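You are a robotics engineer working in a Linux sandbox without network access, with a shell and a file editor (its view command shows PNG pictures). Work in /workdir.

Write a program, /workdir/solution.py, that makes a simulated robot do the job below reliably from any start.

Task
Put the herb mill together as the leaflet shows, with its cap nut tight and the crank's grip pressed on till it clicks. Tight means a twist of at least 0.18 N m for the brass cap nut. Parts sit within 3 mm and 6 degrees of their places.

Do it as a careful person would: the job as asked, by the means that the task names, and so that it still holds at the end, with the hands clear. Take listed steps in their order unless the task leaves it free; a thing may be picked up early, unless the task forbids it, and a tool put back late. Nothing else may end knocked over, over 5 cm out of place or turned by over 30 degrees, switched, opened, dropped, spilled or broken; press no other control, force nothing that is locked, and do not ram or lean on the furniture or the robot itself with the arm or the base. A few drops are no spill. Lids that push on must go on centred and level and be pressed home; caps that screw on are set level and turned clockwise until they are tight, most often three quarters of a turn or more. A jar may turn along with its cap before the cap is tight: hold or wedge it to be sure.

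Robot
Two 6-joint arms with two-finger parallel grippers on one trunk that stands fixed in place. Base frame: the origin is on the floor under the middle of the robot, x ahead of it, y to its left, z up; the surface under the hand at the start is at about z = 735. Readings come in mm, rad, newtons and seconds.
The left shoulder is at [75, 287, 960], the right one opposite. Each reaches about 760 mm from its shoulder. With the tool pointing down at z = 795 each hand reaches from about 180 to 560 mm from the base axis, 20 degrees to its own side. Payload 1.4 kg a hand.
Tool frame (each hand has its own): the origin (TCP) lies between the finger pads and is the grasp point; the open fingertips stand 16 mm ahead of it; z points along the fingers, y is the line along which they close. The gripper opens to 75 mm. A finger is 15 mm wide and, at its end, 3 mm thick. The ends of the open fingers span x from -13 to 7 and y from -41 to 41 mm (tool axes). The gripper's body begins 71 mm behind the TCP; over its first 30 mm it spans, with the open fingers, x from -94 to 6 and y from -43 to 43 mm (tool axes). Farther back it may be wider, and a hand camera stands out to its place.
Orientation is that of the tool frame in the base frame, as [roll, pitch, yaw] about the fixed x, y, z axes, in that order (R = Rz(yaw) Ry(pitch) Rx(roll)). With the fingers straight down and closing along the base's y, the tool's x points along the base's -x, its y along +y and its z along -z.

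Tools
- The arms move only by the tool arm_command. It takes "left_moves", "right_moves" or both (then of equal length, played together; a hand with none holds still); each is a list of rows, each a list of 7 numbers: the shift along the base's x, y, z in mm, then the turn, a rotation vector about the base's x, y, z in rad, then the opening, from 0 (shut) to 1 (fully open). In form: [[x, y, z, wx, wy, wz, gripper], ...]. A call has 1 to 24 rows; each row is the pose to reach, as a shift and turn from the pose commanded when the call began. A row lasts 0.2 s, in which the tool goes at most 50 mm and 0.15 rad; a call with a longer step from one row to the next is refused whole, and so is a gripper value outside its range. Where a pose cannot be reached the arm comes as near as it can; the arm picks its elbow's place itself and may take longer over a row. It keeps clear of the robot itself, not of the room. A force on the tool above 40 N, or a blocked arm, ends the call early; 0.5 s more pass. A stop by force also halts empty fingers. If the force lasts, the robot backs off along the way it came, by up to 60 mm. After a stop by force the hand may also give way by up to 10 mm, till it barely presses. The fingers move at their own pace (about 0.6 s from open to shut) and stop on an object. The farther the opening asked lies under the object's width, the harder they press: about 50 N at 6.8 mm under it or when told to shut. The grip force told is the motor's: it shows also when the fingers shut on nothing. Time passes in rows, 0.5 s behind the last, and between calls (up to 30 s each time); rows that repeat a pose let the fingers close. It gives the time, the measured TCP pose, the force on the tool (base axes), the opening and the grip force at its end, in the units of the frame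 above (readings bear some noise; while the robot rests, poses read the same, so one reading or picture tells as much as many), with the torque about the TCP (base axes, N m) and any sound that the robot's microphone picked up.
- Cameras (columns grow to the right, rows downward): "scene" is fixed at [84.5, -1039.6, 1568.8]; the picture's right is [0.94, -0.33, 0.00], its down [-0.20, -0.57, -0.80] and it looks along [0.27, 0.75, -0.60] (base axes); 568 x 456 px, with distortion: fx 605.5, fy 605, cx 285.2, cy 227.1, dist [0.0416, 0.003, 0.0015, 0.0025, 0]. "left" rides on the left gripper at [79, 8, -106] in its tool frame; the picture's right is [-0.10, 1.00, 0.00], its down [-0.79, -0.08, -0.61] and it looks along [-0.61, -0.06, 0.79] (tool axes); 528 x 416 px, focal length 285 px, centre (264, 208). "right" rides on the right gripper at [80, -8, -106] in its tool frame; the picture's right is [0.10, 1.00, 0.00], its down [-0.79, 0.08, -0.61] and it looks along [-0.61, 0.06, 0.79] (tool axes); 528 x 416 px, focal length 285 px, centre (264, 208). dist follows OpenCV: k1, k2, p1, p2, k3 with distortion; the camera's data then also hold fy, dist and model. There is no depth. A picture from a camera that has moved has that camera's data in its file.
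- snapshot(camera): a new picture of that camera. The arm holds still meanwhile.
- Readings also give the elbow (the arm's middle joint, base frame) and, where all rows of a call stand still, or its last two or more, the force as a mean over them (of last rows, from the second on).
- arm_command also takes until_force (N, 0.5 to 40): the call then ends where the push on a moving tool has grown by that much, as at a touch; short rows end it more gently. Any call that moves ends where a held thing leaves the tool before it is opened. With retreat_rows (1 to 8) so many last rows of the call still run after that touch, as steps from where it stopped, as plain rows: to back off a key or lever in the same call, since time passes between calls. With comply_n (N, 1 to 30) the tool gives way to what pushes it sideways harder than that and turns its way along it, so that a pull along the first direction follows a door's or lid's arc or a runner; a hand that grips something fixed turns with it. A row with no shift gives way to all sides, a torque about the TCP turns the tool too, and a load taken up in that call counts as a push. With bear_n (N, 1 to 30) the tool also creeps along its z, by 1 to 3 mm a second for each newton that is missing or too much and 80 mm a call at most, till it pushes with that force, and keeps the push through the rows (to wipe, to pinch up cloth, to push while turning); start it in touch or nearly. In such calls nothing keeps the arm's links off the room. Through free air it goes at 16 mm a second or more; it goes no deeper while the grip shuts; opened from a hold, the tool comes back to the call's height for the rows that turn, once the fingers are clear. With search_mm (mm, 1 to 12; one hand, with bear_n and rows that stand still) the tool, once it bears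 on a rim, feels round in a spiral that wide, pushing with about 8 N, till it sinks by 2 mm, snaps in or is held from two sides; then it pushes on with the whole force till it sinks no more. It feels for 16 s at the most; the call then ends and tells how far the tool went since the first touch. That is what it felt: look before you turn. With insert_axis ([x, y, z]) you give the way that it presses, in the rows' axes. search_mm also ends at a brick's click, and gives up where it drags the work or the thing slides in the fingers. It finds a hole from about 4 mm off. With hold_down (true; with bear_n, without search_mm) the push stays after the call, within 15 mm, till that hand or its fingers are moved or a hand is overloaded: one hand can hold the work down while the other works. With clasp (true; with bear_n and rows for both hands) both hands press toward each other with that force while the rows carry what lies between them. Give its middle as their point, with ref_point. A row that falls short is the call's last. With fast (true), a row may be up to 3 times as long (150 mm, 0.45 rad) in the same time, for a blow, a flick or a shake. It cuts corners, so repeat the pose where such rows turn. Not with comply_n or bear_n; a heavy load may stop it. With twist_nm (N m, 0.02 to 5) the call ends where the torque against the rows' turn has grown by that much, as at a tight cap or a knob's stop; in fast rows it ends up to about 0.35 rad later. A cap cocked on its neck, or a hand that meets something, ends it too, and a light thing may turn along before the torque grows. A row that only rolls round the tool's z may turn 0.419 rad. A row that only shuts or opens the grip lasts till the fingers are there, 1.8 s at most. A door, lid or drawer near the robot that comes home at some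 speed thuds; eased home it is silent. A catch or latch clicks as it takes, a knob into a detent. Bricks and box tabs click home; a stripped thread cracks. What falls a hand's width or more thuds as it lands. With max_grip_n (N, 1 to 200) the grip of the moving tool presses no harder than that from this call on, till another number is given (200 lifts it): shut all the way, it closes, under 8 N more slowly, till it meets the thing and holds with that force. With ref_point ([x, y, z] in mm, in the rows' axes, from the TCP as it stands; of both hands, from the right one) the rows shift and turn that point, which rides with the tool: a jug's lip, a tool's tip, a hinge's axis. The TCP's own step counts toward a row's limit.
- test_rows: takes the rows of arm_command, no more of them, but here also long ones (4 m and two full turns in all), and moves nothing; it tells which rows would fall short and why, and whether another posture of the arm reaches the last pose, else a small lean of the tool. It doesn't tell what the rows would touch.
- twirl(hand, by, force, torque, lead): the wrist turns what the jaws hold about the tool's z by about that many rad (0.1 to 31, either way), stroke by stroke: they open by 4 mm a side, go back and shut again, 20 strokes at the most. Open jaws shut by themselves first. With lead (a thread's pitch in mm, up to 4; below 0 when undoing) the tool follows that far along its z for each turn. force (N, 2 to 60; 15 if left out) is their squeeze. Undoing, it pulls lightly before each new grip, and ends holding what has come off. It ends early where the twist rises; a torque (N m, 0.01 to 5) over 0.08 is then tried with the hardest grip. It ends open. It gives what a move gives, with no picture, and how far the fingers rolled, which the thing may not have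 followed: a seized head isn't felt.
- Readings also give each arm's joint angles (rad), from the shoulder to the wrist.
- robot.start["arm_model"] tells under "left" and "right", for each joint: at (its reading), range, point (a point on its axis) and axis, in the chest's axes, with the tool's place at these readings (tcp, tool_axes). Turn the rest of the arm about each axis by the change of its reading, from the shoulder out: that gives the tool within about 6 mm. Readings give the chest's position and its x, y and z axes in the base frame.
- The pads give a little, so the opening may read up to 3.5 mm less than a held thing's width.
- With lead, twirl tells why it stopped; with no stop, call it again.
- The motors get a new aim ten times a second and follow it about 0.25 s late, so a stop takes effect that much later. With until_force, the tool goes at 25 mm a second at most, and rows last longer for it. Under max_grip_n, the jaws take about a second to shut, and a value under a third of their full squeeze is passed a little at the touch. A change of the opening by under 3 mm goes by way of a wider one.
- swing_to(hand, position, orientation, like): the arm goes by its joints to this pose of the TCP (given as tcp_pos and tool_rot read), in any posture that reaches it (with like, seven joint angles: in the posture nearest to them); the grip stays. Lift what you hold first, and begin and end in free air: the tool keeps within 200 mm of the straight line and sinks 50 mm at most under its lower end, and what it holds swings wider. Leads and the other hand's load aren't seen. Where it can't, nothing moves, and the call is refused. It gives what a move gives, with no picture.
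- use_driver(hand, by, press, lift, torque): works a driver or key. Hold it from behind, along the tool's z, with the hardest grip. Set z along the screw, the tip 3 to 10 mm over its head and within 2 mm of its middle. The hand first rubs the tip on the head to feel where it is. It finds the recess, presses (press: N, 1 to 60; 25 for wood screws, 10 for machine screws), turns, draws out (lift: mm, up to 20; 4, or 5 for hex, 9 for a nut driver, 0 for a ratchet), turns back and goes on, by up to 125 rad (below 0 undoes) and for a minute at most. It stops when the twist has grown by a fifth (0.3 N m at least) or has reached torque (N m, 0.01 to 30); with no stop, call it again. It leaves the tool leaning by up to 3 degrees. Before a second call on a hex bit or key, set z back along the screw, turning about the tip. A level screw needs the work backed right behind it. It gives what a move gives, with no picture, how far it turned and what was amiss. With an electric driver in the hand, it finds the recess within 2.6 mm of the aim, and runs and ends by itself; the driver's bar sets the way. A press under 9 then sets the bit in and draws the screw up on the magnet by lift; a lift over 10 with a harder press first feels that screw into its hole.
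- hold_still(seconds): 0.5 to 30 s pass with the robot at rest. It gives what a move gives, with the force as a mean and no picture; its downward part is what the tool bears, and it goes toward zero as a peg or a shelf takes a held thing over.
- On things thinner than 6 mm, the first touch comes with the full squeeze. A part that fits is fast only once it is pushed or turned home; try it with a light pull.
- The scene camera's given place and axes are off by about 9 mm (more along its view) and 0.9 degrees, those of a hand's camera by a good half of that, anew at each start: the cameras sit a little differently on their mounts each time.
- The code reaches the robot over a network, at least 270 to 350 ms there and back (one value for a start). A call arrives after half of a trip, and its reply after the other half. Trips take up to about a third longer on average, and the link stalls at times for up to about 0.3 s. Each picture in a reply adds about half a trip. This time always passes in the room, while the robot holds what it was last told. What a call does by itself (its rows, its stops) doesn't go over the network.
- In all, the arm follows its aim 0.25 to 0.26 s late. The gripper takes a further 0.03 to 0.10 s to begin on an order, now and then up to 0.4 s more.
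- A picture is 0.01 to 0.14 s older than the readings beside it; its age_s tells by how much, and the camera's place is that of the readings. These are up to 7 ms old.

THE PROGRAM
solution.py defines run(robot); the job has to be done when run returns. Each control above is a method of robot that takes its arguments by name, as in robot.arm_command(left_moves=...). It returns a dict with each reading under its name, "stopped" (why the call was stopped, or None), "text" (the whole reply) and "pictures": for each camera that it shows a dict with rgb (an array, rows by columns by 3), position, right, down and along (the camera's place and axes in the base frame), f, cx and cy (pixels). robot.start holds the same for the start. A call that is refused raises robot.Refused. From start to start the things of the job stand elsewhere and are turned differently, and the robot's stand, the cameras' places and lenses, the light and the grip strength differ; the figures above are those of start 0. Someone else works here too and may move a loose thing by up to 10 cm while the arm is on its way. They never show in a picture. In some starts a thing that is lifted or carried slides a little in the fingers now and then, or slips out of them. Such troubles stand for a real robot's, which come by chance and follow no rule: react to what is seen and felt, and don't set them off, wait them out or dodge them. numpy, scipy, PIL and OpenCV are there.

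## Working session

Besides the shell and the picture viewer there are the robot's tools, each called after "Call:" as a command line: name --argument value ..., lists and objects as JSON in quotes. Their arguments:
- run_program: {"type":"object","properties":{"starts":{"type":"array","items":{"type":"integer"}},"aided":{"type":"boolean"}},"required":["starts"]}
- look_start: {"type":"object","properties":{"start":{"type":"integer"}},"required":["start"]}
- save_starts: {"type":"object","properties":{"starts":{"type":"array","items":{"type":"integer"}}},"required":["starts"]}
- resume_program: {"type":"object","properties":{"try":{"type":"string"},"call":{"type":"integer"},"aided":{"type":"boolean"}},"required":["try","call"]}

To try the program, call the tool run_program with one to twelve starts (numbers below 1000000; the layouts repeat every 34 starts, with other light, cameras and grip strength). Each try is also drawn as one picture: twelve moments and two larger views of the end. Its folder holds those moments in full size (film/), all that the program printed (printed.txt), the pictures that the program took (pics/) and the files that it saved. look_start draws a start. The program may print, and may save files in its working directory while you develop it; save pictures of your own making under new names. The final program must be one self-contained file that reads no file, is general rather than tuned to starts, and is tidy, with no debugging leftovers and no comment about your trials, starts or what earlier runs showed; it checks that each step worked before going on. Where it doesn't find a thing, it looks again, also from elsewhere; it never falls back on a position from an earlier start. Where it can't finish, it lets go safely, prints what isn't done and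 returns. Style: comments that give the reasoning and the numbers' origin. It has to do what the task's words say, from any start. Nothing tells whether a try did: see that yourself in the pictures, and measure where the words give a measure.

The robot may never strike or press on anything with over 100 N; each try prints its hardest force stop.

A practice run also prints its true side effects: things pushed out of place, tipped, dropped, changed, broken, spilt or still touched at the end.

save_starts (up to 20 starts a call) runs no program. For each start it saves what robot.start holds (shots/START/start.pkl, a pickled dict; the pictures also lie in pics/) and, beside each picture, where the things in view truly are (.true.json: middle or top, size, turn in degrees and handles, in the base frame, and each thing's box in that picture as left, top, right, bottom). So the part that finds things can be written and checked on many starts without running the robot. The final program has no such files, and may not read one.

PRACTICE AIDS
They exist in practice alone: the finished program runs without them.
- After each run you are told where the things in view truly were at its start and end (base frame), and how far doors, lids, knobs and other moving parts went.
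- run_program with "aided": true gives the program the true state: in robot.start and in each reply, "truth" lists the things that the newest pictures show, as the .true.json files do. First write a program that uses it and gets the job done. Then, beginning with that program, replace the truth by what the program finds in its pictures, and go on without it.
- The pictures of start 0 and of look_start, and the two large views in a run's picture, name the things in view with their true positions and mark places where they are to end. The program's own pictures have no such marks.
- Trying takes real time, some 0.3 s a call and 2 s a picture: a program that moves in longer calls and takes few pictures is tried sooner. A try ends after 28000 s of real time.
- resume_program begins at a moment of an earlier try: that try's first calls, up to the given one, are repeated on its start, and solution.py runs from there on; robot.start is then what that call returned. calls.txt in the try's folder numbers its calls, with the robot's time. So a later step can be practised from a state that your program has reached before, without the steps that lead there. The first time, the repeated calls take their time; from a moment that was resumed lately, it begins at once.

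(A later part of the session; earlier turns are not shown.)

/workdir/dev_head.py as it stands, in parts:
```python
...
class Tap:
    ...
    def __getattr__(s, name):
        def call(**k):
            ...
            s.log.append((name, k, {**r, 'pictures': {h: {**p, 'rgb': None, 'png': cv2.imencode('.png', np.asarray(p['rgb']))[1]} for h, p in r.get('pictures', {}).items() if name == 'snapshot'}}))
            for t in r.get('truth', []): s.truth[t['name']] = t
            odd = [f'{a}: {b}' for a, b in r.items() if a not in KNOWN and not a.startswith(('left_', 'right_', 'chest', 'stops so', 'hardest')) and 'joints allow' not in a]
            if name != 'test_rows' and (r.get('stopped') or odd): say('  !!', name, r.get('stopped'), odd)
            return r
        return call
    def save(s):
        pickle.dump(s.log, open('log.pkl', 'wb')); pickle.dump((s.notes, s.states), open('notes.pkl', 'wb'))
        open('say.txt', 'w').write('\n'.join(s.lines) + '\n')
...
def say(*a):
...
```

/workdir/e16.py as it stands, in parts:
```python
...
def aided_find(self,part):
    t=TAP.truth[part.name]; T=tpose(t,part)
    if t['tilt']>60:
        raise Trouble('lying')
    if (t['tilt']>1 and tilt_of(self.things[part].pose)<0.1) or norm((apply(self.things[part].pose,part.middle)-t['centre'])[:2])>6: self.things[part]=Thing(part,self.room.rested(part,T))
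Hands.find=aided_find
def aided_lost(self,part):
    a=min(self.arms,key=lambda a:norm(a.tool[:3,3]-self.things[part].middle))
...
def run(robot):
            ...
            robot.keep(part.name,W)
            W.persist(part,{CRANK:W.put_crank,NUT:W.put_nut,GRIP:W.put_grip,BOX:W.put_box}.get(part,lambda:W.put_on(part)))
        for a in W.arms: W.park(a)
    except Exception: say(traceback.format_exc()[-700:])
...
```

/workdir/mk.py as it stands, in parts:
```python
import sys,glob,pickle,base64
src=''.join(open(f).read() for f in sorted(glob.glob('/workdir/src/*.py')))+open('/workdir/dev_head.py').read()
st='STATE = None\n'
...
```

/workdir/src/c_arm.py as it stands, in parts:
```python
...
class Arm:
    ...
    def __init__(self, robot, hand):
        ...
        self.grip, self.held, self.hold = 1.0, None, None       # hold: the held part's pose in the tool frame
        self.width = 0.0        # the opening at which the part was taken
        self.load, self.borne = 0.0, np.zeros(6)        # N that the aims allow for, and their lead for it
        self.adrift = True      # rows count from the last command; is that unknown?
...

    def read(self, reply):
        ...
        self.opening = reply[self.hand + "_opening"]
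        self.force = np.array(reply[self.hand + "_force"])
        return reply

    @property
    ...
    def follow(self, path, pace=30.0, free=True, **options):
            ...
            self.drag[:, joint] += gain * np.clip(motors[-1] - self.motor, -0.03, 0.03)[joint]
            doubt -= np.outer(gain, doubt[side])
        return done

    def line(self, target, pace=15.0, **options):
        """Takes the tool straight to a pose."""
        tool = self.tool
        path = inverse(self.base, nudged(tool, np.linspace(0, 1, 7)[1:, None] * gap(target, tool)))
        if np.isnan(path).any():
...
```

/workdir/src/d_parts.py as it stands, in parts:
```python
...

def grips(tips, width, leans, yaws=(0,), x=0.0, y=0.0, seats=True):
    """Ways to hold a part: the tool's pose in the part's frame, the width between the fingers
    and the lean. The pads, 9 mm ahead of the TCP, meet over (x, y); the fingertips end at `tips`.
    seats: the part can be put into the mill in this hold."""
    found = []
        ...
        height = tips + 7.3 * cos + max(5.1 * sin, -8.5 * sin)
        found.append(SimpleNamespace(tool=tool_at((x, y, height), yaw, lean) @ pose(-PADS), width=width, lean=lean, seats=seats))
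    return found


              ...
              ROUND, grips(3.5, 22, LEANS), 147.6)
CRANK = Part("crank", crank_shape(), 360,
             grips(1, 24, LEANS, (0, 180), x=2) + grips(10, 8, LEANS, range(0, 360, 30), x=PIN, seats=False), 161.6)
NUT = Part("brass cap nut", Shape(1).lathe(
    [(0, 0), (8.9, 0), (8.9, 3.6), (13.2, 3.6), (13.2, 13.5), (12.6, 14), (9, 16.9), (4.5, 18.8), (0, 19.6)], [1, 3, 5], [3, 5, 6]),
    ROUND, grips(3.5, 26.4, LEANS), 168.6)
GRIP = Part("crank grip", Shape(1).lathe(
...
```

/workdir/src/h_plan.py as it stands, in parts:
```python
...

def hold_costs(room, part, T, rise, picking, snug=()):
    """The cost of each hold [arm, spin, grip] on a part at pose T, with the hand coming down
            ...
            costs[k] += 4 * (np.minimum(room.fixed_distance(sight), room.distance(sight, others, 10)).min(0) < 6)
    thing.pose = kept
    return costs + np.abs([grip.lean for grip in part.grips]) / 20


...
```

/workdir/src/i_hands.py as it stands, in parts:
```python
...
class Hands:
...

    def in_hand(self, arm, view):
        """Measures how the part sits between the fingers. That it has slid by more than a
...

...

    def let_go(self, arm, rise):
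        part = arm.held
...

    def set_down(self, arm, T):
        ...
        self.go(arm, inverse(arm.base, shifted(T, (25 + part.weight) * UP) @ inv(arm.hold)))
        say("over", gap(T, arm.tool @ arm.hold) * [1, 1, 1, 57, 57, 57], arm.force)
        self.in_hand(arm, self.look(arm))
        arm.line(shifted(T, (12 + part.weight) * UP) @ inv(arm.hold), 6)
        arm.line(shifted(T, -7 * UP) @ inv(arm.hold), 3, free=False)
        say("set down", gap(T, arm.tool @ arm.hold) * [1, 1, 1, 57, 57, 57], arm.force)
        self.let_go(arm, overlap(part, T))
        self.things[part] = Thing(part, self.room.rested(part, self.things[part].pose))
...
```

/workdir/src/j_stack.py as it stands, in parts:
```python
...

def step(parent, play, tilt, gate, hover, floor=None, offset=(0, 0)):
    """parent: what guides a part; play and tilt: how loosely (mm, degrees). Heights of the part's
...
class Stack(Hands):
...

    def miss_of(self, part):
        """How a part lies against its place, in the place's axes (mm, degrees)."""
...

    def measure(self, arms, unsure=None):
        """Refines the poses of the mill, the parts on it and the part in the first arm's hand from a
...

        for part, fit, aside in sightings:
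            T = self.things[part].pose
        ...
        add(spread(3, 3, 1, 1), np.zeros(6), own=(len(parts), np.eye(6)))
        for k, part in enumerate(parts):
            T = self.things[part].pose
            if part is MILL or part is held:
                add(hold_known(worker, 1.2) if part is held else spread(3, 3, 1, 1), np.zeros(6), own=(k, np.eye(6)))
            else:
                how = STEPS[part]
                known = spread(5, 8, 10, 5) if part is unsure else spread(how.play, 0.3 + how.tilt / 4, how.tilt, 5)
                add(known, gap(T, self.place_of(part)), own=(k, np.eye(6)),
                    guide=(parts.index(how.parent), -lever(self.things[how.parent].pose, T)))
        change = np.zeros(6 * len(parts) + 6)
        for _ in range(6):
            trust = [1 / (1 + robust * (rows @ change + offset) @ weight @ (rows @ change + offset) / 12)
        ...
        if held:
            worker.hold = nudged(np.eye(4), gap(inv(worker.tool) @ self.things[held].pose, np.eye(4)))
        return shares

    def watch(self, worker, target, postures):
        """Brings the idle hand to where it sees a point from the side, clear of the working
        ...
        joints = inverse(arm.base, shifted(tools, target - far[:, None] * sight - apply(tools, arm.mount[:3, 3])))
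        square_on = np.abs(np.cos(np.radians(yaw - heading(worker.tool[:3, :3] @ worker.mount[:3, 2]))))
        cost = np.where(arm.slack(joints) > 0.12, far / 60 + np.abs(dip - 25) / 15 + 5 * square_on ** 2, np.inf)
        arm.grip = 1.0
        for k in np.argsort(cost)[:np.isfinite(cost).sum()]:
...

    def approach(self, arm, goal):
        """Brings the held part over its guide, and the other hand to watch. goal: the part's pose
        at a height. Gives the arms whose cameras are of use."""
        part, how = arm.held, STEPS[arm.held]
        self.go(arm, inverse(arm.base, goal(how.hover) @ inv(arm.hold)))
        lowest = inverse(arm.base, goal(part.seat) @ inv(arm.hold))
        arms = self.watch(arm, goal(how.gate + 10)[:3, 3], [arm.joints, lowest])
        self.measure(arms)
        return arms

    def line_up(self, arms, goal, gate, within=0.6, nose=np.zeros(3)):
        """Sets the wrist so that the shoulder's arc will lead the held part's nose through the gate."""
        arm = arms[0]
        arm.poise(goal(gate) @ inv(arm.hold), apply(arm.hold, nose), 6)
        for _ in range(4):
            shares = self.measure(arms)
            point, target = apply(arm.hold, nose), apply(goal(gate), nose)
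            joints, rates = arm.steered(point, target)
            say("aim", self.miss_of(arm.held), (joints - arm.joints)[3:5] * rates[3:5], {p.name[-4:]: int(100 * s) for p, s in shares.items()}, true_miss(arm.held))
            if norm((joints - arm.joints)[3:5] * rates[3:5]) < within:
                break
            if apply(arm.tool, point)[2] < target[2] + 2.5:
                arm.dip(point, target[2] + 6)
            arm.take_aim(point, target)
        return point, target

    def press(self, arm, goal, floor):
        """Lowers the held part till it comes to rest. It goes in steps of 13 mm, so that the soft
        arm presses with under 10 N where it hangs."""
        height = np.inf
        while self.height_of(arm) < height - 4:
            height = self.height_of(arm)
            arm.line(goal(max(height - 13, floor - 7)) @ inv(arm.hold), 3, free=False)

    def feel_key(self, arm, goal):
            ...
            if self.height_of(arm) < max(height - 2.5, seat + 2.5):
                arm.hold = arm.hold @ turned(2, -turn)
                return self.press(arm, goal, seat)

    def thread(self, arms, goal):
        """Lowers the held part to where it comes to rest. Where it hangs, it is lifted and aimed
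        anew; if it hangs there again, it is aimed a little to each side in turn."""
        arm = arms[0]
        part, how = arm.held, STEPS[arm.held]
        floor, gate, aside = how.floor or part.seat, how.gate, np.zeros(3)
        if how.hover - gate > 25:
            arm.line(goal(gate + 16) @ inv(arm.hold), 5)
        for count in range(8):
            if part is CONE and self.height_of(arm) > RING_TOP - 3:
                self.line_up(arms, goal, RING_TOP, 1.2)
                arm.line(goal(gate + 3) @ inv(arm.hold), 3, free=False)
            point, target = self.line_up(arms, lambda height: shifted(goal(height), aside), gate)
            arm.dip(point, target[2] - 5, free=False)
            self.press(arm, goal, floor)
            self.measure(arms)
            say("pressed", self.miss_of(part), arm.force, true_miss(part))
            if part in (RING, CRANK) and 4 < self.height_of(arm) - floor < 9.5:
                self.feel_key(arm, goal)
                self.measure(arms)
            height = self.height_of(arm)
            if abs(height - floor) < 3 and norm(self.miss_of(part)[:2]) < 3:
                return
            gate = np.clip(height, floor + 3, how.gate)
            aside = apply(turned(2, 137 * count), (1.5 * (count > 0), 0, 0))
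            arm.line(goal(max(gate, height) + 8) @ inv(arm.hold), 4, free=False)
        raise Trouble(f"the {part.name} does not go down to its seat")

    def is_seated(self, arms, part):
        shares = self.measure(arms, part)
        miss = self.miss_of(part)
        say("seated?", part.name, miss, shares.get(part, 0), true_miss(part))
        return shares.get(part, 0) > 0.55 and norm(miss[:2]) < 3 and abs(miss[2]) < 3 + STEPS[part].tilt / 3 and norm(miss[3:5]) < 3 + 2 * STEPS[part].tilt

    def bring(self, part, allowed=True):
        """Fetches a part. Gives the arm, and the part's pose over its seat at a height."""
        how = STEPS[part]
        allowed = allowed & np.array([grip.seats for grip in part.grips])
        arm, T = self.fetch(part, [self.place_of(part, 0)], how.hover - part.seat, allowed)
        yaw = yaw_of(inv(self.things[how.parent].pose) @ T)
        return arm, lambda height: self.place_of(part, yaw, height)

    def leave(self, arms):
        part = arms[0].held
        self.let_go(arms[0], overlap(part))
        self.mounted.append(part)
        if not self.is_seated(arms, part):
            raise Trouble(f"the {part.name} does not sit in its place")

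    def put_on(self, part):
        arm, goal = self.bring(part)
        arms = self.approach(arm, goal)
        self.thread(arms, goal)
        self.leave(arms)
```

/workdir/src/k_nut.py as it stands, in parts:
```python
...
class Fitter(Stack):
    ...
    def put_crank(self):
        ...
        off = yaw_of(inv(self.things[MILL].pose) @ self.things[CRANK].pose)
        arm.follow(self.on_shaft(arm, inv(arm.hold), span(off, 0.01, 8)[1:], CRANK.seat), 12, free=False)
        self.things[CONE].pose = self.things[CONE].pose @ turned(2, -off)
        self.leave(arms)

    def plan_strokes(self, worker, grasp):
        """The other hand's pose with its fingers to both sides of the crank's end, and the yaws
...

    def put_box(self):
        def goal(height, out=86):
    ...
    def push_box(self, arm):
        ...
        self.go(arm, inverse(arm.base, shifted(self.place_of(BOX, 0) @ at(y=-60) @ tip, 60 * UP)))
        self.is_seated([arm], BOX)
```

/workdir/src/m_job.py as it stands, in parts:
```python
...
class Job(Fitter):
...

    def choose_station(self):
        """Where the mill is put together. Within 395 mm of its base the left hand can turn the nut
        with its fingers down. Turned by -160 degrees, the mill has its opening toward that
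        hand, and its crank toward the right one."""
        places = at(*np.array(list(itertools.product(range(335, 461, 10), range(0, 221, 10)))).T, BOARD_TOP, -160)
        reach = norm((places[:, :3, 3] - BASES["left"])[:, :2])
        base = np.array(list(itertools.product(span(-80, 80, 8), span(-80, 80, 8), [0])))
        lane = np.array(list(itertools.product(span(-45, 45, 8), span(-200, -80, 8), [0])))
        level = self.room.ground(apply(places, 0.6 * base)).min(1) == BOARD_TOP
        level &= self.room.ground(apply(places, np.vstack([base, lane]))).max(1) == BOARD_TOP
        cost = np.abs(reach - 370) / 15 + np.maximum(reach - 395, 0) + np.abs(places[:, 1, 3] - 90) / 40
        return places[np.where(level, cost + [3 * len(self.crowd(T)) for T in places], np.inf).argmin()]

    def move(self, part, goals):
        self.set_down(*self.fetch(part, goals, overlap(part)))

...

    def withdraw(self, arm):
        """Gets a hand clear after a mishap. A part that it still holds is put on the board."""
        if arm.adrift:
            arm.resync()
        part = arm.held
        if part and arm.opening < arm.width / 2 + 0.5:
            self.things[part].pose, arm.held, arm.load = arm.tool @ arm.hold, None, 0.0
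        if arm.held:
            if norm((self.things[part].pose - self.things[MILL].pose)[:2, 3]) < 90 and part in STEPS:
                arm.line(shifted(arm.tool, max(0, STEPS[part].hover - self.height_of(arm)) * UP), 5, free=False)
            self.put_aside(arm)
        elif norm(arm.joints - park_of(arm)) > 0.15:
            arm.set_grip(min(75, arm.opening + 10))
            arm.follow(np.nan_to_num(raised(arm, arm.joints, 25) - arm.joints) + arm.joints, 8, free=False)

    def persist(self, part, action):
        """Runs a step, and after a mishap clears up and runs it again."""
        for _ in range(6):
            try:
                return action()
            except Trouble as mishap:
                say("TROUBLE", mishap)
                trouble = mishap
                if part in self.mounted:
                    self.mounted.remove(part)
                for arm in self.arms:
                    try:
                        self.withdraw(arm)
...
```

```bash
cd /workdir && cat ed.py && python3 - <<'E'
from ed import *
# ---- arm
f='src/c_arm.py'
sub(f,'''        self.width = 0.0        # the opening at which the part was taken
''','''        self.anchor = None      # the hold as the hand's own camera gave it
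        self.width = 0.0        # the opening at which the part was taken
        self.clicked = False    # has a catch been heard since then?
''')
sub(f,'''        self.force = np.array(reply[self.hand + "_force"])
''','''        self.force = np.array(reply[self.hand + "_force"])
        self.clicked |= any(sound in str(reply.get("heard")) for sound in ("snap", "click"))
''')
sub(f,'''            doubt -= np.outer(gain, doubt[side])
''','''            doubt -= np.outer(gain, doubt[side])
        # An idle joint that crept was led too far that way.
        crept = np.where((way == 0) & (np.abs(self.motor - start) > 0.002), self.motor - start, 0)
        self.drag -= 0.7 * np.clip(crept, -0.02, 0.02) * (done and free)
        if done and free and np.abs(crept).max() > 0.006:
            say("crept", self.hand, crept * 1000)
''')
# ---- parts
f='src/d_parts.py'
sub(f,'''def grips(tips, width, leans, yaws=(0,), x=0.0, y=0.0, seats=True):''','''def grips(tips, width, leans, yaws=(0,), x=0.0, y=0.0, seats=True, cost=0.0):''')
sub(f,'''    seats: the part can be put into the mill in this hold."""''','''    seats: the part can be put into the mill in this hold; cost: how much less sure it is."""''')
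sub(f,'''        found.append(SimpleNamespace(tool=tool_at((x, y, height), yaw, lean) @ pose(-PADS), width=width, lean=lean, seats=seats))''',
'''        found.append(SimpleNamespace(tool=tool_at((x, y, height), yaw, lean) @ pose(-PADS), width=width, lean=lean,
                                     seats=seats, cost=cost + abs(lean) / 20))''')
sub(f,'''CRANK = Part("crank", crank_shape(), 360,
             grips(1, 24, LEANS, (0, 180), x=2) + grips(10, 8, LEANS, range(0, 360, 30), x=PIN, seats=False), 161.6)''',
'''# Held by its pin, the crank may swing down unless the fingers close along its length.
CRANK = Part("crank", crank_shape(), 360, grips(1, 24, LEANS, (0, 180), x=2)
             + grips(10, 8, LEANS, (60, 90, 120, 240, 270, 300), x=PIN, seats=False, cost=3.5)
             + grips(10, 8, LEANS, (0, 30, 150, 180, 210, 330), x=PIN, seats=False, cost=7), 161.6)''')
sub(f,"ROUND, grips(3.5, 26.4, LEANS), 168.6)","ROUND, grips(3.5, 26.4, LEANS), 170.8)")
# ---- plan
f='src/h_plan.py'
sub(f,'''    thing.pose = kept
    return costs + np.abs([grip.lean for grip in part.grips]) / 20
''','''        elif part.radius < SMALL:
            costs[k] += 3 * (tools[..., :3, 1] @ unit((T[:3, 3] - room.arms[1 - k].base) * [1, 1, 0])) ** 2
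    thing.pose = kept
    return costs + [grip.cost for grip in part.grips]
''')
sub(f,'''def hold_costs(room''','''SMALL = 25      # a part under this radius is hidden from a watcher who faces the back of a finger


def hold_costs(room''')
# ---- hands
f='src/i_hands.py'
between(f,'    def in_hand(self, arm, view):','    def let_go(self','''    def in_hand(self, arm, first=False):
        """Measures how the part sits between the fingers. Later pictures would only repeat the
        first one's errors, so they count only where the outline fits clearly better elsewhere."""
        view, part = self.look(arm), arm.held
        T, known = view.tool @ arm.anchor, hold_known(arm, 0.8)
        slid = self.match(view, part, T, hold_known(arm, 5), 14, beside=self.mounted)
        fit = self.match(view, part, T, known, beside=self.mounted)
        if slid.share > max(0.6, fit.share + 0.15):
            say("SLID", gap(slid.pose, T) * D6, fit.share, slid.share, true_miss(part))
            fit, known, first = slid, hold_known(arm, 5), True
        if first and fit.share > 0.5:
            loosen(fit, part)
            T = nudged(T, np.linalg.solve(fit.weight + known, fit.weight @ gap(fit.pose, T) + fit.pull))
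            arm.hold = arm.anchor = nudged(np.eye(4), gap(inv(view.tool) @ T, np.eye(4)))
        self.things[part].pose = arm.tool @ arm.hold
        return fit

    def pick(self, part, hop):
        """Takes hold of a part and lifts it. Gives False if the plan no longer suits its pose."""
        arm, thing = hop.arm, self.things[part]
        self.park(self.arms[arm is self.arms[0]])
        arm.grip, planned = 1.0, thing.pose @ hop.grasp
        self.go(arm, inverse(arm.base, planned @ at(z=-70)))
        self.relocate(arm, part, 40, 12)
        tool = thing.pose @ hop.grasp
        say("found off by", gap(tool, planned) * D6)
        if norm(gap(tool, planned)[:2]) > 14 or norm(gap(tool, planned)[3:]) > np.radians(12):
            return False
        arm.grip = open_for(hop.grip) / 75
        arm.line(shifted(tool, overlap(part, thing.pose) * way_out(tool)))
        self.relocate(arm, part, 12, 2)
        tool = thing.pose @ hop.grasp
        arm.poise(tool, PADS, 8)
        self.relocate(arm, part, 8, 1)
        arm.touch_down(thing.pose @ hop.grasp, PADS)
        self.relocate(arm, part, 8, 1)
        off = gap(thing.pose @ hop.grasp, arm.tool) * D6
        arm.set_grip(0, max_grip_n=200)
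        if not hop.grip.width - 5 < arm.opening < hop.grip.width + 3:
            raise Trouble(f"the fingers missed the {part.name}")
        # The fingers bring the part to their middle.
        hold = inv(arm.tool) @ thing.pose
        arm.held, arm.width, arm.load, arm.clicked = part, arm.opening, part.weight, False
        arm.hold = arm.anchor = before = shifted(hold, -apply(hold @ hop.grasp, PADS) * [0, 1, 0])
        arm.line(shifted(arm.tool, (25 + part.weight) * UP), 6 if arm.load else 10, free=not arm.load)
        fit = self.in_hand(arm, first=True)
        say("picked", off, arm.opening, fit.share, gap(arm.hold, before)[:3])
        return True

''')
sub(f,'''        say("over", gap(T, arm.tool @ arm.hold) * [1, 1, 1, 57, 57, 57], arm.force)
        self.in_hand(arm, self.look(arm))
''','''        self.in_hand(arm)
''')
sub(f,'''        say("set down", gap(T, arm.tool @ arm.hold) * [1, 1, 1, 57, 57, 57], arm.force)
''','')

# ---- stack
f='src/j_stack.py'
between(f,'def step(parent','    def miss_of(','''def step(parent, play, tilt, gate, hover, offset=(0, 0)):
    """parent: what guides a part; play and tilt: how loosely (mm, degrees). Heights of the part's
    underside in the mill: where it meets its guide, and where it is brought to."""
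    return SimpleNamespace(parent=parent, play=play, tilt=tilt, gate=gate, hover=hover, offset=offset)


STEPS = {SCREEN: step(MILL, 0.3, 0.5, 83.6, 98), RING: step(MILL, 0.3, 0.5, 73.6, 95),
         CONE: step(MILL, 0.4, 1.2, 83.6, 102), HOPPER: step(RING, 0.5, 0.7, 91.2, 195),
         LID: step(CONE, 0.25, 1.0, 161.6, 196), SPACER: step(CONE, 0.35, 1.5, 161.6, 196),
         CRANK: step(CONE, 0.7, 2.5, 168.6, 196), NUT: step(CONE, 0.4, 1.5, 182.6, 197),
         GRIP: step(CRANK, 0.5, 2.0, 187, 202, (PIN, 0)), BOX: step(MILL, 0.8, 1.0, 11, 32, (0, -49.6))}
RING_TOP = RING.seat + 30.4     # the cone has this mouth to pass before it meets its post
THREAD, PITCH = 6.3, 1.0        # how far the nut screws down, and how far in a turn


class Stack(Hands):
    def __init__(self, robot):
        super().__init__(robot)
        self.unscrewed = THREAD     # how far the nut still has to go

    def floor_of(self, part):
        return part.seat + self.unscrewed * (part is NUT)

    def place_of(self, part, yaw=None, height=None):
        """Where a part sits on its guide, or is on its way there; `yaw` counts from the guide's.
        Let go, the crank droops by 15 degrees over the shaft's shoulder; the nut's last 3 mm level it."""
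        how = STEPS[part]
        guide = self.things[how.parent].pose
        yaw = yaw_of(inv(guide) @ self.things[part].pose) if yaw is None else yaw
        T = guide @ at(*how.offset, (self.floor_of(part) if height is None else height) - how.parent.seat, yaw)
        if part is CRANK and height is None and CRANK in self.mounted:
            return T @ at(10) @ turned(1, min(15, 4.5 * self.unscrewed)) @ at(-10)
        return T

''')
between(f,'    def measure(self','        for part, fit, aside in sightings:','''    def stack_view(self, arm, moves, unsure=None):
        """A picture in which the stack has been found. Either the stack is moved to where this camera
        sees it, or the camera to where the stack is."""
        view, mill = self.look(arm), self.things[MILL].pose
        for each in self.arms:
            if each.held:
                self.things[each.held].pose = each.tool @ each.hold
        view.add_hand(self.arms[arm is self.arms[0]])
        view.blockers = [(thing.part.shape, thing.pose) for thing in self.things.values()
                         if thing.part is unsure or thing.part not in (*self.mounted, BOARD)]
        stack = Group([(part.shape, inv(mill) @ self.things[part].pose) for part in self.mounted if part is not unsure])
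        fit = view.seek(stack, mill, spread(6, 6, 1.2, 2), 30, (-8, 0, 8))
        if fit.share < 0.36 or fit.length < 150:
            say("stack not seen", arm.hand, fit.share, fit.length)
        elif moves:
            self.move_stack(fit.pose)
        else:
            by = mill @ inv(fit.pose)
            view.camera, view.tool = by @ view.camera, by @ view.tool
        return view

    def measure(self, arms, unsure=None):
        """Refines the poses of the mill, the parts on it and the part in the first arm's hand from a
        picture of each arm, by least squares. The second camera's own place is left open; an
        `unsure` part is left out. Gives the pictures."""
        worker, held = arms[0], arms[0].held
        parts = [part for part in self.mounted if part is not unsure] + [held] * bool(held)
        terms, sightings, views, shares = [], [], [], {}

        def add(weight, offset, pull=np.zeros(6), robust=False, **blocks):
            rows = np.zeros((6, 6 * len(parts) + 6))
            for index, block in blocks.values():
                rows[:, 6 * index:6 * index + 6] += block
            terms.append((rows, weight, weight @ offset - pull, offset, robust))

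        for arm in arms:
            views.append(self.stack_view(arm, arm is worker, unsure))
            for part in parts[:-1] if held and arm is worker else parts:
                T = self.things[part].pose
                if part is held:
                    fit = self.match(views[-1], part, T, spread(2.5, 2.5, 2, 3), 5)
                else:
                    fit = self.match(views[-1], part, T, spread(1.2, 1.0, 0.5 if part is MILL else 1 + STEPS[part].tilt, 2), 4)
                if fit.length > (200 if part is MILL else 2.5 * min(part.radius, 40)):
                    shares[part] = max(shares.get(part, 0), fit.share)
                    if fit.share > 0.6:
                        sightings.append((part, fit, arm is not worker))
        self.shares = {p.name[-4:]: int(100 * s) for p, s in shares.items() if p in (MILL, CONE, CRANK, held) or s < 0.5}

''')
between(f,'''        for k, part in enumerate(parts):''','''        change = np.zeros(6 * len''','''        for k, part in enumerate(parts):
            T = self.things[part].pose
            if part is MILL:
                add(spread(3, 3, 1, 1), np.zeros(6), own=(k, np.eye(6)))
            elif part is held:
                add(hold_known(worker, 1.5), gap(T, worker.tool @ worker.anchor), own=(k, np.eye(6)))
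            else:
                how = STEPS[part]
                add(spread(how.play, 0.3 + how.tilt / 4, how.tilt, 5), gap(T, self.place_of(part)), own=(k, np.eye(6)),
                    guide=(parts.index(how.parent), -lever(self.things[how.parent].pose, T)))
''')
sub(f,'''gap(inv(worker.tool) @ self.things[held].pose, np.eye(4)))
        return shares
''','''gap(inv(worker.tool) @ self.things[held].pose, np.eye(4)))
            worker.anchor = nudged(worker.anchor, 0.3 * gap(worker.hold, worker.anchor))
        return views
''')
sub(f,'''        square_on = np.abs(np.cos(np.radians(yaw - heading(worker.tool[:3, :3] @ worker.mount[:3, 2]))))
        cost = np.where(arm.slack(joints) > 0.12, far / 60 + np.abs(dip - 25) / 15 + 5 * square_on ** 2, np.inf)
''','''        poor = worker.tool[:3, 1] if worker.held and worker.held.radius < SMALL else worker.tool[:3, :3] @ worker.mount[:3, 2]
        cost = far / 60 + np.abs(dip - 25) / 15 + 5 * np.cos(np.radians(yaw - heading(poor))) ** 2
        cost[arm.slack(joints) < 0.12] = np.inf
''')
between(f,'    def approach(self','    def press(self','''    def approach(self, arm, goal):
        """Brings the held part over its guide, and the other hand to watch. goal: the part's pose
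        at a height. Gives the arms whose cameras are of use."""
        part, how = arm.held, STEPS[arm.held]
        self.go(arm, inverse(arm.base, goal(how.hover) @ inv(arm.hold)))
        self.in_hand(arm)
        lowest = inverse(arm.base, goal(part.seat) @ inv(arm.hold))
        arms = self.watch(arm, goal(how.gate + 10)[:3, 3], [arm.joints, lowest])
        self.measure(arms)
        return arms

    def line_up(self, arms, goal, gate, within=0.6, nose=np.zeros(3)):
        """Sets the wrist so that the shoulder's arc will lead the held part's nose through the gate."""
        arm, astray, above = arms[0], np.inf, 0
        for count in range(5):
            point, target = apply(arm.hold, nose), apply(goal(gate), nose)
            if count < 3 and (astray > 4 or above > 15):
                arm.poise(goal(gate) @ inv(arm.hold), point, 6)
            else:
                if above < 2.5:
                    arm.dip(point, target[2] + 6)
                arm.take_aim(point, target)
            self.measure(arms)
            point, target = apply(arm.hold, nose), apply(goal(gate), nose)
            joints, rates = arm.steered(point, target)
            astray, above = norm((joints - arm.joints)[3:5] * rates[3:5]), apply(arm.tool, point)[2] - target[2]
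            say("aim", self.miss_of(arm.held)[:5], astray, self.shares, true_miss(arm.held))
            if astray < within:
                break
        else:
            arm.take_aim(point, target)
        return point, target

''')
sub(f,'''        while self.height_of(arm) < height - 4:
''','''        while self.height_of(arm) < height - 4 and not arm.clicked:
''')
sub(f,'''                arm.hold = arm.hold @ turned(2, -turn)
''','''                arm.hold, arm.anchor = arm.hold @ turned(2, -turn), arm.anchor @ turned(2, -turn)
''')
between(f,'    def thread(self','    def bring(self','''    def thread(self, arms, goal):
        """Lowers the held part to where it comes to rest. Where it hangs, it is lifted and aimed
        anew; if it hangs there again, it is aimed a little to each side in turn."""
        arm = arms[0]
        part, how = arm.held, STEPS[arm.held]
        floor, gate, aside = self.floor_of(part), how.gate, np.zeros(3)
        if how.hover - gate > 25:
            arm.line(goal(gate + 16) @ inv(arm.hold), 5)
        for count in range(8):
            if count:
                # A nut that has taken to its thread would lift the shaft, so it is lifted least.
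                arm.line(goal(max(gate, self.height_of(arm)) + (4 if part is NUT else 8)) @ inv(arm.hold), 4, free=False)
                self.in_hand(arm)
            if part is CONE and self.height_of(arm) > RING_TOP - 3:
                self.line_up(arms, goal, RING_TOP, 1.2)
                arm.line(goal(gate + 3) @ inv(arm.hold), 3, free=False)
            point, target = self.line_up(arms, lambda height: shifted(goal(height), aside), gate)
            arm.dip(point, target[2] - 5, free=False)
            self.press(arm, goal, floor)
            self.measure(arms)
            say("pressed", self.miss_of(part), arm.force, self.shares, true_miss(part))
            if part in (RING, CRANK) and 4 < self.height_of(arm) - floor < 9.5:
                self.feel_key(arm, goal)
                self.measure(arms)
            over = self.height_of(arm) - floor
            if (part is GRIP and arm.clicked) or (-8 < over < (2.5 if part is NUT else 3.5) and norm(self.miss_of(part)[:2]) < 4.5):
                return
            # On the shaft it would drag the shaft along with each new aim.
            gate = how.gate if how.parent in (CONE, CRANK) else np.clip(floor + over, floor + 3, how.gate)
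            aside = apply(turned(2, 137 * count), (1.5 * (count > 0), 0, 0))
        raise Trouble(f"the {part.name} does not go down to its seat")

    def sits(self, arms, part):
        """How far short of its place a part is: its outline is tried at each 3 mm along its way in.
        Infinite if it fits nowhere."""
        views, how = self.measure(arms, part), STEPS[part]
        place, way = self.place_of(part), (0, -1, 0) if part is BOX else UP
        best = (0.5, np.inf, place)
        for short in range(0, 16, 3):
            T = place @ pose(short * np.array(way))
            fits = [self.match(view, part, T, spread(how.play + 0.7, 1, how.tilt + 0.7, 5), 3) for view in views]
            share = sum(fit.share * fit.length for fit in fits) / (sum(fit.length for fit in fits) + 10) + 0.08 * (short == 0)
            clearest = max(fits, key=lambda fit: fit.share * fit.length).pose
            best = max(best, (share, apply(inv(place), clearest[:3, 3]) @ way, clearest), key=lambda found: found[0])
        self.things[part].pose = best[2]
        say("sits?", part.name, best[0], best[1], self.miss_of(part), true_miss(part))
        return best[1]

''')
between(f,'    def leave(self','    def put_on(self','''    def leave(self, arms):
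        part = arms[0].held
        self.let_go(arms[0], overlap(part))
        self.mounted.append(part)
        if self.sits(arms, part) > 2.8:
            raise Trouble(f"the {part.name} does not sit in its place")

    def overlook(self):
        """Brings the left hand over the stack, and the right one to its side."""
        arm, place = self.arms[0], self.things[MILL].pose[:3, 3]
        top = max(apply(self.things[part].pose, part.shape.cloud)[:, 2].max() for part in self.mounted)
        self.park(self.arms[1])
        arm.grip = 1.0
        self.go(arm, inverse(arm.base, tool_at((*place[:2], max(top + 40, 915)), heading(place - arm.base), 10)))
        return self.watch(arm, place + 0.7 * (top - place[2]) * UP, [arm.joints])

''')
sub(f,'''    def bring(self, part, allowed=True):''','''    def bring(self, part):''')
sub(f,'''        allowed = allowed & np.array([grip.seats for grip in part.grips])
        arm, T = self.fetch(part, [self.place_of(part, 0)], how.hover - part.seat, allowed)
''','''        seats = np.array([grip.seats for grip in part.grips])
        arm, T = self.fetch(part, [self.place_of(part, 0)], how.hover - self.floor_of(part), seats)
''')

# ---- nut etc
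f='src/k_nut.py'
between(f,'    def plan_strokes(self','    def put_box(self','''    def plan_strokes(self, grasp):
        """The right hand's pose with its fingers to both sides of the crank's end, and the yaws
        between which the left hand can then turn the nut."""
        worker, holder = self.arms
        yaws = np.arange(0, 360, 10)
        postures = self.on_shaft(worker, grasp, yaws, NUT.seat + 3)
        free = (worker.slack(postures) > 0.05) & (worker.slack(self.on_shaft(worker, grasp, yaws, STEPS[NUT].hover)) > 0.02)
        # The lower corner of the fingertips lies beside the crank as it droops.
        cages = self.place_of(CRANK, None, CRANK.seat) @ tool_at((45, 0, -8.5), 180, np.arange(60, 91, 5)) @ at(-5.1, 0, -16.3)
        best = (3, None)
        for cage in cages[np.isfinite(pose_costs(self.room, holder, [cages, cages @ at(z=-45)], 36, self.mounted))]:
            clear = free.copy()
            clear[free] = apart(arm_spheres(worker, postures[free], 40), arm_spheres(holder, inverse(holder.base, cage), 36)) > 5
            runs = np.cumprod([np.roll(clear, -n) for n in range(15)], 0).sum(0) - 1
            scores = runs - np.abs(np.nan_to_num(postures[(np.arange(36) + runs // 2) % 36, 5])) / 4
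            last = scores.argmax()
            best = max(best, (scores[last], (cage, yaws[last] + 10 * runs[last], yaws[last])), key=lambda found: found[0])
        if best[1] is None:
            raise Trouble("no hand can hold the crank while the nut is turned")
        return best[1]

    def stroke(self, grasp, first, last, pace, **stop):
        """One clockwise turn of the nut between two yaws, with the crank held so that the shaft can't
        follow, and the way back. Both hands open between strokes, so that nothing stays strained.
        Gives how far the fingers went, and the twist at the end."""
        worker, holder = self.arms
        holder.set_grip(0, max_grip_n=200)
        worker.set_grip(0, max_grip_n=200)
        if not (23 < worker.opening < 29 and 14 < holder.opening < 24):
            raise Trouble("the fingers have not got the nut and the crank")
        worker.follow(self.on_shaft(worker, grasp, span(first, last, 8)[1:], self.floor_of(NUT) - 0.5), pace, free=False, **stop)
        now = last + (yaw_of(inv(self.things[MILL].pose) @ worker.tool @ inv(grasp)) - last + 20) % 360 - 20
        twist = worker.reply[worker.hand + "_moment"][2]
        self.unscrewed = max(0, self.unscrewed - (first - now) / 360 * PITCH)
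        self.look(worker)
        say("stroke", int(first - now), self.unscrewed, twist, worker.opening, holder.opening, true_miss(NUT), true_miss(CRANK))
        worker.set_grip(40)
        holder.set_grip(36)
        if worker.adrift:
            worker.resync()
        worker.follow(self.on_shaft(worker, grasp, span(now - 1, first, 8)[1:], self.floor_of(NUT)), 48)
        return first - now, twist

    def tighten(self):
        worker, holder = self.arms
        grasp = next(grip.tool for grip in NUT.grips if grip.lean == 0)
        _, first, last = self.plan_strokes(grasp)
        self.park(holder)
        worker.grip, holder.grip = 40 / 75, 36 / 75
        self.go(worker, self.on_shaft(worker, grasp, first, STEPS[NUT].hover))
        self.measure([worker])
        cage, first, last = self.plan_strokes(grasp)
        worker.line(forward(worker.base, self.on_shaft(worker, grasp, first, STEPS[NUT].hover)))
        self.go(holder, inverse(holder.base, cage @ at(z=-45)))
        view = self.stack_view(holder, False)
        cage = holder.tool @ inv(view.tool) @ cage
        say("holder off by", gap(holder.tool, view.tool) * D6, first - last)
        holder.line(cage @ at(z=-5), 8)
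        holder.line(cage, 4)
        worker.line(forward(worker.base, self.on_shaft(worker, grasp, first, self.floor_of(NUT))), 5)
        stalls, spare = 0, 3 * 360
        while stalls < 2 and spare > 0:
            self.measure([worker])
            turn, _ = self.stroke(grasp, first, last, 48, twist_nm=0.35)
            stalls = stalls + 1 if turn < 35 else 0
            spare -= turn * (self.unscrewed == 0)
        # The twist is read to about 0.15 N m only. So the fingers go on till they slip on the
        # nut, which with their full squeeze takes well over the 0.18 N m asked for.
        twists = [self.stroke(grasp, first, first - 40, 14)[1] for _ in range(3)]
        worker.line(shifted(worker.tool, 30 * UP), 10)
        holder.line(holder.tool @ at(z=-45), 10)
        left, self.unscrewed = self.unscrewed, 0
        self.things[CRANK].pose = self.place_of(CRANK)
        self.things[NUT].pose = self.place_of(NUT)
        self.measure([worker, holder])
        say("tight?", twists, left, self.shares, self.miss_of(CRANK), true_miss(NUT), true_miss(CRANK))
        short = self.sits([worker, holder], NUT)
        if short > 2 or np.median(twists) < 0.25:
            self.unscrewed = min(max(short, 0), THREAD)
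            raise Trouble("the cap nut is not tight")

    def put_grip(self):
        arm, goal = self.bring(GRIP)
        arms = self.approach(arm, goal)
        self.thread(arms, goal)
        for depth in (12, 18, 24):
            if not arm.clicked:
                arm.line(goal(GRIP.seat - depth) @ inv(arm.hold), 3, free=False)
                say("press", depth, arm.force, true_miss(GRIP))
        if not arm.clicked:
            raise Trouble("the grip does not click")
        # The crank is brought round to where the leaflet shows it, which also sets the shaft upright.
        arm.ease()
        self.measure(arms)
        home = apply(self.things[MILL].pose, (PIN, 0, GRIP.seat - 1))
        arm.line(shifted(arm.tool, home - self.things[GRIP].pose[:3, 3]), 3, free=False)
        self.things[CONE].pose = self.place_of(CONE)
        for part in (LID, SPACER, CRANK):
            self.things[part].pose = self.place_of(part, -yaw_of(inv(self.things[MILL].pose) @ self.things[CONE].pose))
        self.leave(arms)

''')
sub(f,'''        self.is_seated([arm], BOX)
''','''        self.sits([arm], BOX)
''')
sub(f,'''arm.follow(self.on_shaft(arm, inv(arm.hold), span(off, 0.01, 8)[1:], CRANK.seat), 12, free=False)
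        self.things[CONE].pose = self.things[CONE].pose @ turned(2, -off)
''','''if abs(off) > 2:
            arm.follow(self.on_shaft(arm, inv(arm.hold), span(off, 0, 8)[1:], CRANK.seat), 12, free=False)
            self.things[CONE].pose = self.things[CONE].pose @ turned(2, -off)
''')

# ---- job
f='src/m_job.py'
between(f,'    def choose_station(self','    def move(self','''    def choose_station(self):
        """Where the mill is put together. Within 395 mm of its base the left hand can turn the nut
        with its fingers down; from 530 mm off, the right one can reach the crank lengthwise. Turned
        by -135 degrees, the mill has its opening toward the left hand, and its crank toward the right."""
        x, y, yaw = np.array(list(itertools.product(range(350, 461, 10), range(60, 241, 10), (-150, -135, -120)))).T
        places = at(x, y, BOARD_TOP, yaw)
        near, far = (norm((places[:, :3, 3] - base)[:, :2]) for base in BASES.values())
        base = np.array(list(itertools.product(span(-85, 85, 8), span(-85, 85, 8), [0])))
        lane = np.array(list(itertools.product(span(-50, 50, 8), span(-200, -80, 8), [0])))
        level = self.room.ground(apply(places, 0.6 * base)).min(1) == BOARD_TOP
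        level &= self.room.ground(apply(places, np.vstack([base, lane]))).max(1) == BOARD_TOP
        cost = np.abs(near - 370) / 15 + np.maximum(near - 395, 0) + np.abs(far - 560) / 20 + np.maximum(530 - far, 0) / 3
        return places[np.where(level, cost + np.abs(yaw + 135) / 15 + [3 * len(self.crowd(T)) for T in places], np.inf).argmin()]

''')
i=open(f).read().index('\n    def withdraw(self')
s=open(f).read()[:i]+'''    def withdraw(self, arm):
        """Gets a hand clear after a mishap. A part that it still holds is put on the board, unless it
        is on its guide: pulled up, the nut or the grip would take the whole shaft along."""
        if arm.adrift:
            arm.resync()
        part = arm.held
        if part:
            self.things[part].pose = arm.tool @ arm.hold
        if part and arm.opening < arm.width / 2 + 0.5:
            arm.held, arm.load = None, 0.0
        if arm.held in STEPS and STEPS[part].parent in self.mounted and norm(self.miss_of(part)[:2]) < 40:
            height = self.height_of(arm)
            if part in (NUT, GRIP) and height < STEPS[part].gate + 4:
                self.let_go(arm, overlap(part))
            else:
                arm.line(shifted(arm.tool, max(1, STEPS[part].hover - height) * UP), 5, free=False)
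        if arm.held:
            self.put_aside(arm)
        elif norm(arm.joints - park_of(arm)) > 0.15:
            arm.set_grip(min(75, max(arm.opening + 10, 36)))
            back = inverse(arm.base, arm.tool @ at(z=-40)) if arm.tool[2, 2] > -0.55 else raised(arm, arm.joints, 25)
            if not np.isnan(back).any():
                arm.follow(back, 8, free=False)

    def persist(self, part, action):
        """Runs a step, and after a mishap clears up and runs it again, unless the part
        turns out to be in its place after all."""
        for _ in range(5):
            try:
                return action()
            except Trouble as mishap:
                say("TROUBLE", mishap)
                trouble = mishap
            for arm in self.arms:
                try:
                    self.withdraw(arm)
                except Slip:
                    self.withdraw(arm)
            if part and not self.recheck(part):
                self.lost(part)
            elif part:
                return
        raise trouble

    def recheck(self, part):
        """Looks from other places whether a part that was last seen at its seat is in it."""
        if part is MILL or STEPS[part].parent not in self.mounted or norm(self.miss_of(part)[:2]) > 40:
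            return False
        self.mounted += [part] * (part not in self.mounted)
        if self.sits(self.overlook(), part) > 2.8:
            self.mounted.remove(part)
        return part in self.mounted
'''
open(f,'w').write(s)
sub('e16.py','''            W.persist(part,{CRANK:W.put_crank,NUT:W.put_nut,GRIP:W.put_grip,BOX:W.put_box}.get(part,lambda:W.put_on(part)))
''','''            W.persist(part,{CRANK:W.put_crank,GRIP:W.put_grip,BOX:W.put_box}.get(part,lambda:W.put_on(part)))
            if part is NUT: W.persist(None,W.tighten)
''')
sub('e16.py','''    if t['tilt']>60:
        raise Trouble('lying')
    if (t['tilt']>1 and tilt_of(self.things[part].pose)<0.1) or norm((apply(self.things[part].pose,part.middle)-t['centre'])[:2])>6: self.things[part]=Thing(part,self.room.rested(part,T))
''','''    if t['tilt']>60:
        raise RuntimeError('lying')
    if (t['tilt']>1 and tilt_of(self.things[part].pose)<0.1) or norm((apply(self.things[part].pose,part.middle)-t['centre'])[:2])>12: self.things[part]=Thing(part,self.room.rested(part,T))
    elif self.room.height(part,self.things[part].pose)<12: self.things[part]=Thing(part,self.room.rested(part,self.things[part].pose))
''')
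# chunked log
sub('dev_head.py','''            for t in r.get('truth', []): s.truth[t['name']] = t
''','''            for t in r.get('truth', []): s.truth[t['name']] = t
            if len(s.log) % 200 == 0: s.flush()
''')
sub('dev_head.py','''    def save(s):
        pickle.dump(s.log, open('log.pkl', 'wb')); pickle.dump(''','''    done = 0
    def flush(s):
        pickle.dump(s.log[s.done:], open(f'log{s.done:05d}.pkl', 'wb')); s.log[s.done:] = [None] * (len(s.log) - s.done); s.done = len(s.log)
    def save(s):
        s.flush(); pickle.dump(''')
E
grep -n "def load" -A8 dv.py; grep -n "is_seated\|\.floor\b" src/*.py; python3 mk.py e16.py
```

```text
def sub(f,a,b):
    f='/workdir/src/'+f+'.py' if not f.endswith('.py') else f
    s=open(f).read(); assert s.count(a)==1,(f,s.count(a),a[:60]); open(f,'w').write(s.replace(a,b))
def between(f,a,z,b):
    f='/workdir/src/'+f+'.py' if not f.endswith('.py') else f
    s=open(f).read(); assert s.count(a)==1,(f,s.count(a),a[:60]); i=s.index(a); j=s.index(z,i) if z else len(s); open(f,'w').write(s[:i]+b+s[j:])
4:def load(d):
5-    L=pickle.load(open(sorted(glob.glob(d))[-1]+'/log.pkl','rb'))
6-    for n,k,r in L:
7-        for p in r.get('pictures',{}).values():
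8-            if p.get('png') is not None: p['rgb']=cv2.imdecode(p['png'],1)
9-    return L
10-def snaps(L):
11-    out=[]
12-    for i,(n,k,r) in enumerate(L):
```

```bash
cd /workdir && python3 - <<'E'
from ed import *
sub('src/m_job.py','''norm(self.miss_of(part)[:2]) < 40:
            height = self.height_of(arm)
            if part in (NUT, GRIP) and''','''norm(self.miss_of(part)[:2]) < 40 + part.radius:
            height = self.height_of(arm)
            if part in (NUT, GRIP, BOX) and''')
sub('dv.py','''    L=pickle.load(open(sorted(glob.glob(d))[-1]+'/log.pkl','rb'))
    for n,k,r in L:
        for p in r.get('pictures',{}).values():
            if p.get('png') is not None: p['rgb']=cv2.imdecode(p['png'],1)
    return L''','''    L=sum((pickle.load(open(f,'rb')) for f in sorted(glob.glob(sorted(glob.glob(d))[-1]+'/log*.pkl'))),[])
    for n,k,r in L:
        for h,p in r.get('pictures',{}).items():
            if p.get('png') is not None: r['pictures'][h]=Lazy(p)
    return L
class Lazy(dict):
    def __getitem__(s,k): return cv2.imdecode(s.get('png'),1) if k=='rgb' else dict.__getitem__(s,k)''')
E
cat > fake.py <<'E'
# kinematic stand-in for the robot: catches coding errors and planning dead ends
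import sys,pickle,inspect,os,json,glob,time
os.makedirs('/tmp/fk',exist_ok=True)
exec(compile(open('/workdir/solution.py').read(),'solution.py','exec'))
def truth_of(s):
    T={}
    for f in sorted(glob.glob(f'/workdir/shots/{s}/pics/*.true.json')):
        j=json.load(open(f)); j=j if isinstance(j,list) else j.get('things',j)
        for t in j: T[t['name']]=t
    return T
class Fake:
    class Refused(Exception): pass
    def __init__(s,start):
        s.start=pickle.load(open(f'/workdir/shots/{start}/start.pkl','rb')); s.r={k:v for k,v in s.start.items() if k!='pictures'}; s.r['stopped']=None
        s.start['truth']=list(truth_of(start).values()); s.rows=0
        s.T={h:pose(s.r[h+'_tcp_pos'],Rotation.from_euler('xyz',s.r[h+'_tool_rot']).as_matrix()) for h in BASES}; s.w={h:0 for h in BASES}
    def out(s,h,T):
        s.T[h]=T; s.r[h+'_tcp_pos']=T[:3,3]; s.r[h+'_tool_rot']=Rotation.from_matrix(T[:3,:3]).as_euler('xyz'); s.r[h+'_moment']=[0,0,0.5]; return dict(s.r)
    def arm_command(s,**k):
        h='left' if 'left_moves' in k else 'right'; R=np.array(k[h+'_moves']); assert len(R)<=24 and not np.isnan(R).any(); s.rows+=len(R)+4
        P=nudged(s.T[h],np.vstack([np.zeros(6),R[:,:6]])); d=gap(P[1:],P[:-1]); assert norm(d[:,:3]).max()<=50.01 and norm(d[:,3:]).max()<=0.1501,d
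        F={f.function:f.frame.f_locals for f in inspect.stack(0)}
        if R[-1,6]>0: s.w[h]=0
        elif 'stroke' in F: s.w[h]=25.6 if h=='left' else 18
        elif 'square_up' in F: s.w[h]=7
        elif 'pick' in F: s.w[h]=F['pick']['hop'].grip.width-0.5
        s.r[h+'_opening']=max(75*R[-1,6],s.w[h]); r=s.out(h,P[-1])
        if 'put_grip' in F and 'press' in F: r['heard']='snap'
        return r
    def swing_to(s,hand,position,orientation,like): return s.out(hand,pose(position,Rotation.from_euler('xyz',orientation).as_matrix()))
    def snapshot(s,camera): return dict(pictures={camera:s.start['pictures'][camera]})
def seek(self,shape,T,known,reach,depths=(0,),expected=None):
    return SimpleNamespace(pose=T if expected is None else expected,share=0.9,length=500,weight=spread(1,1,1,1),pull=np.zeros(6),view=self)
View.seek=seek; DRAG*=0; STIFFNESS*=1000; Tap.flush=lambda s:0; cv2.imencode=lambda *a:(0,0)
def setup(robot):
    W=Job(robot); T=robot.truth
    for a in W.arms: a.resync(); a.follow(park_of(a),40)
    t=T['mill body']; W.things[MILL]=Thing(MILL,tpose(t,MILL)); b=T.get('mill work board') or dict(centre=[440,0],yaw=-90); W.things[BOARD]=Thing(BOARD,at(*b['centre'][:2],735,b['yaw']+90))
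    for k,P in enumerate(PARTS):
        if P.name not in T: T[P.name]=dict(centre=[300,-600-60*k,750],yaw=0,tilt=0); print('unseen',P.name)
        W.things[P]=Thing(P,tpose(T[P.name],P))
    return W
Hands.find=lambda self,part: self.things.__setitem__(part,Thing(part,self.room.rested(part,self.things[part].pose)))
if __name__=='__main__':
    os.chdir('/tmp/fk')
    for st in map(int,sys.argv[1:]):
        t=time.time(); r=Fake(st); run(r); print('##',st,'calls',len(TAP.log),'robot s',r.rows//5,'cpu',int(time.time()-t))
        print('\n'.join(l[:150] for l in TAP.lines if any(w in l for w in ('TROUBLE','==','Error','station','holder','push '))))
        if 'Error' in TAP.lines[-1]: print(TAP.lines[-1])
E
python3 mk.py e16.py; export OPENBLAS_NUM_THREADS=1; timeout 550 python3 fake.py 21
```

```text
## 21 calls 751 robot s 1228 cpu 64
[4] station [400. 100. 744.] ['ring burr', 'red hopper']
[4] == ring burr right lean 0 final True 0.00 [244.4  34.  744. ]
[22] == red hopper left lean 0 final True 0.00 [ 276.8 -126.   744. ]
[41] == mill body right lean -10 final True 2.50 [400. 100. 744.]
[66] == brass screen left lean 10 final True 2.09 [399.  100.9 801.8]
[98] == ring burr left lean 0 final True 1.48 [399.  100.9 804.8]
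[131] == cone burr left lean 0 final True 0.00 [399.  100.9 815.6]
[167] == red hopper left lean 10 final True 1.93 [399.  100.9 822.2]
[201] == hopper lid right lean 30 final True 3.00 [399.  100.9 866.5]
[236] == white spacer left lean 0 final True 1.12 [399.  100.9 891.6]
[277] == crank right lean 0 final False 17.63 [ 313.2 -122.6  744. ]
[296] == crank left lean 0 final True 3.63 [399.  100.9 905.6]
[331] == brass cap nut right lean -30 final True 4.42 [399.  100.9 921.1]
[364] holder off by [ 0.  0. -0. -0. -0.  0.] 140
[637] == crank grip right lean -10 final True 3.16 [363.6  39.3 912.6]
[678] == catch box right lean 0 final False 16.38 [ 313.8 -101.3  744. ]
[699] == catch box left lean -10 final True 7.24 [308.7 153.7 755.2]
[736] push inf 0 0 -40
```

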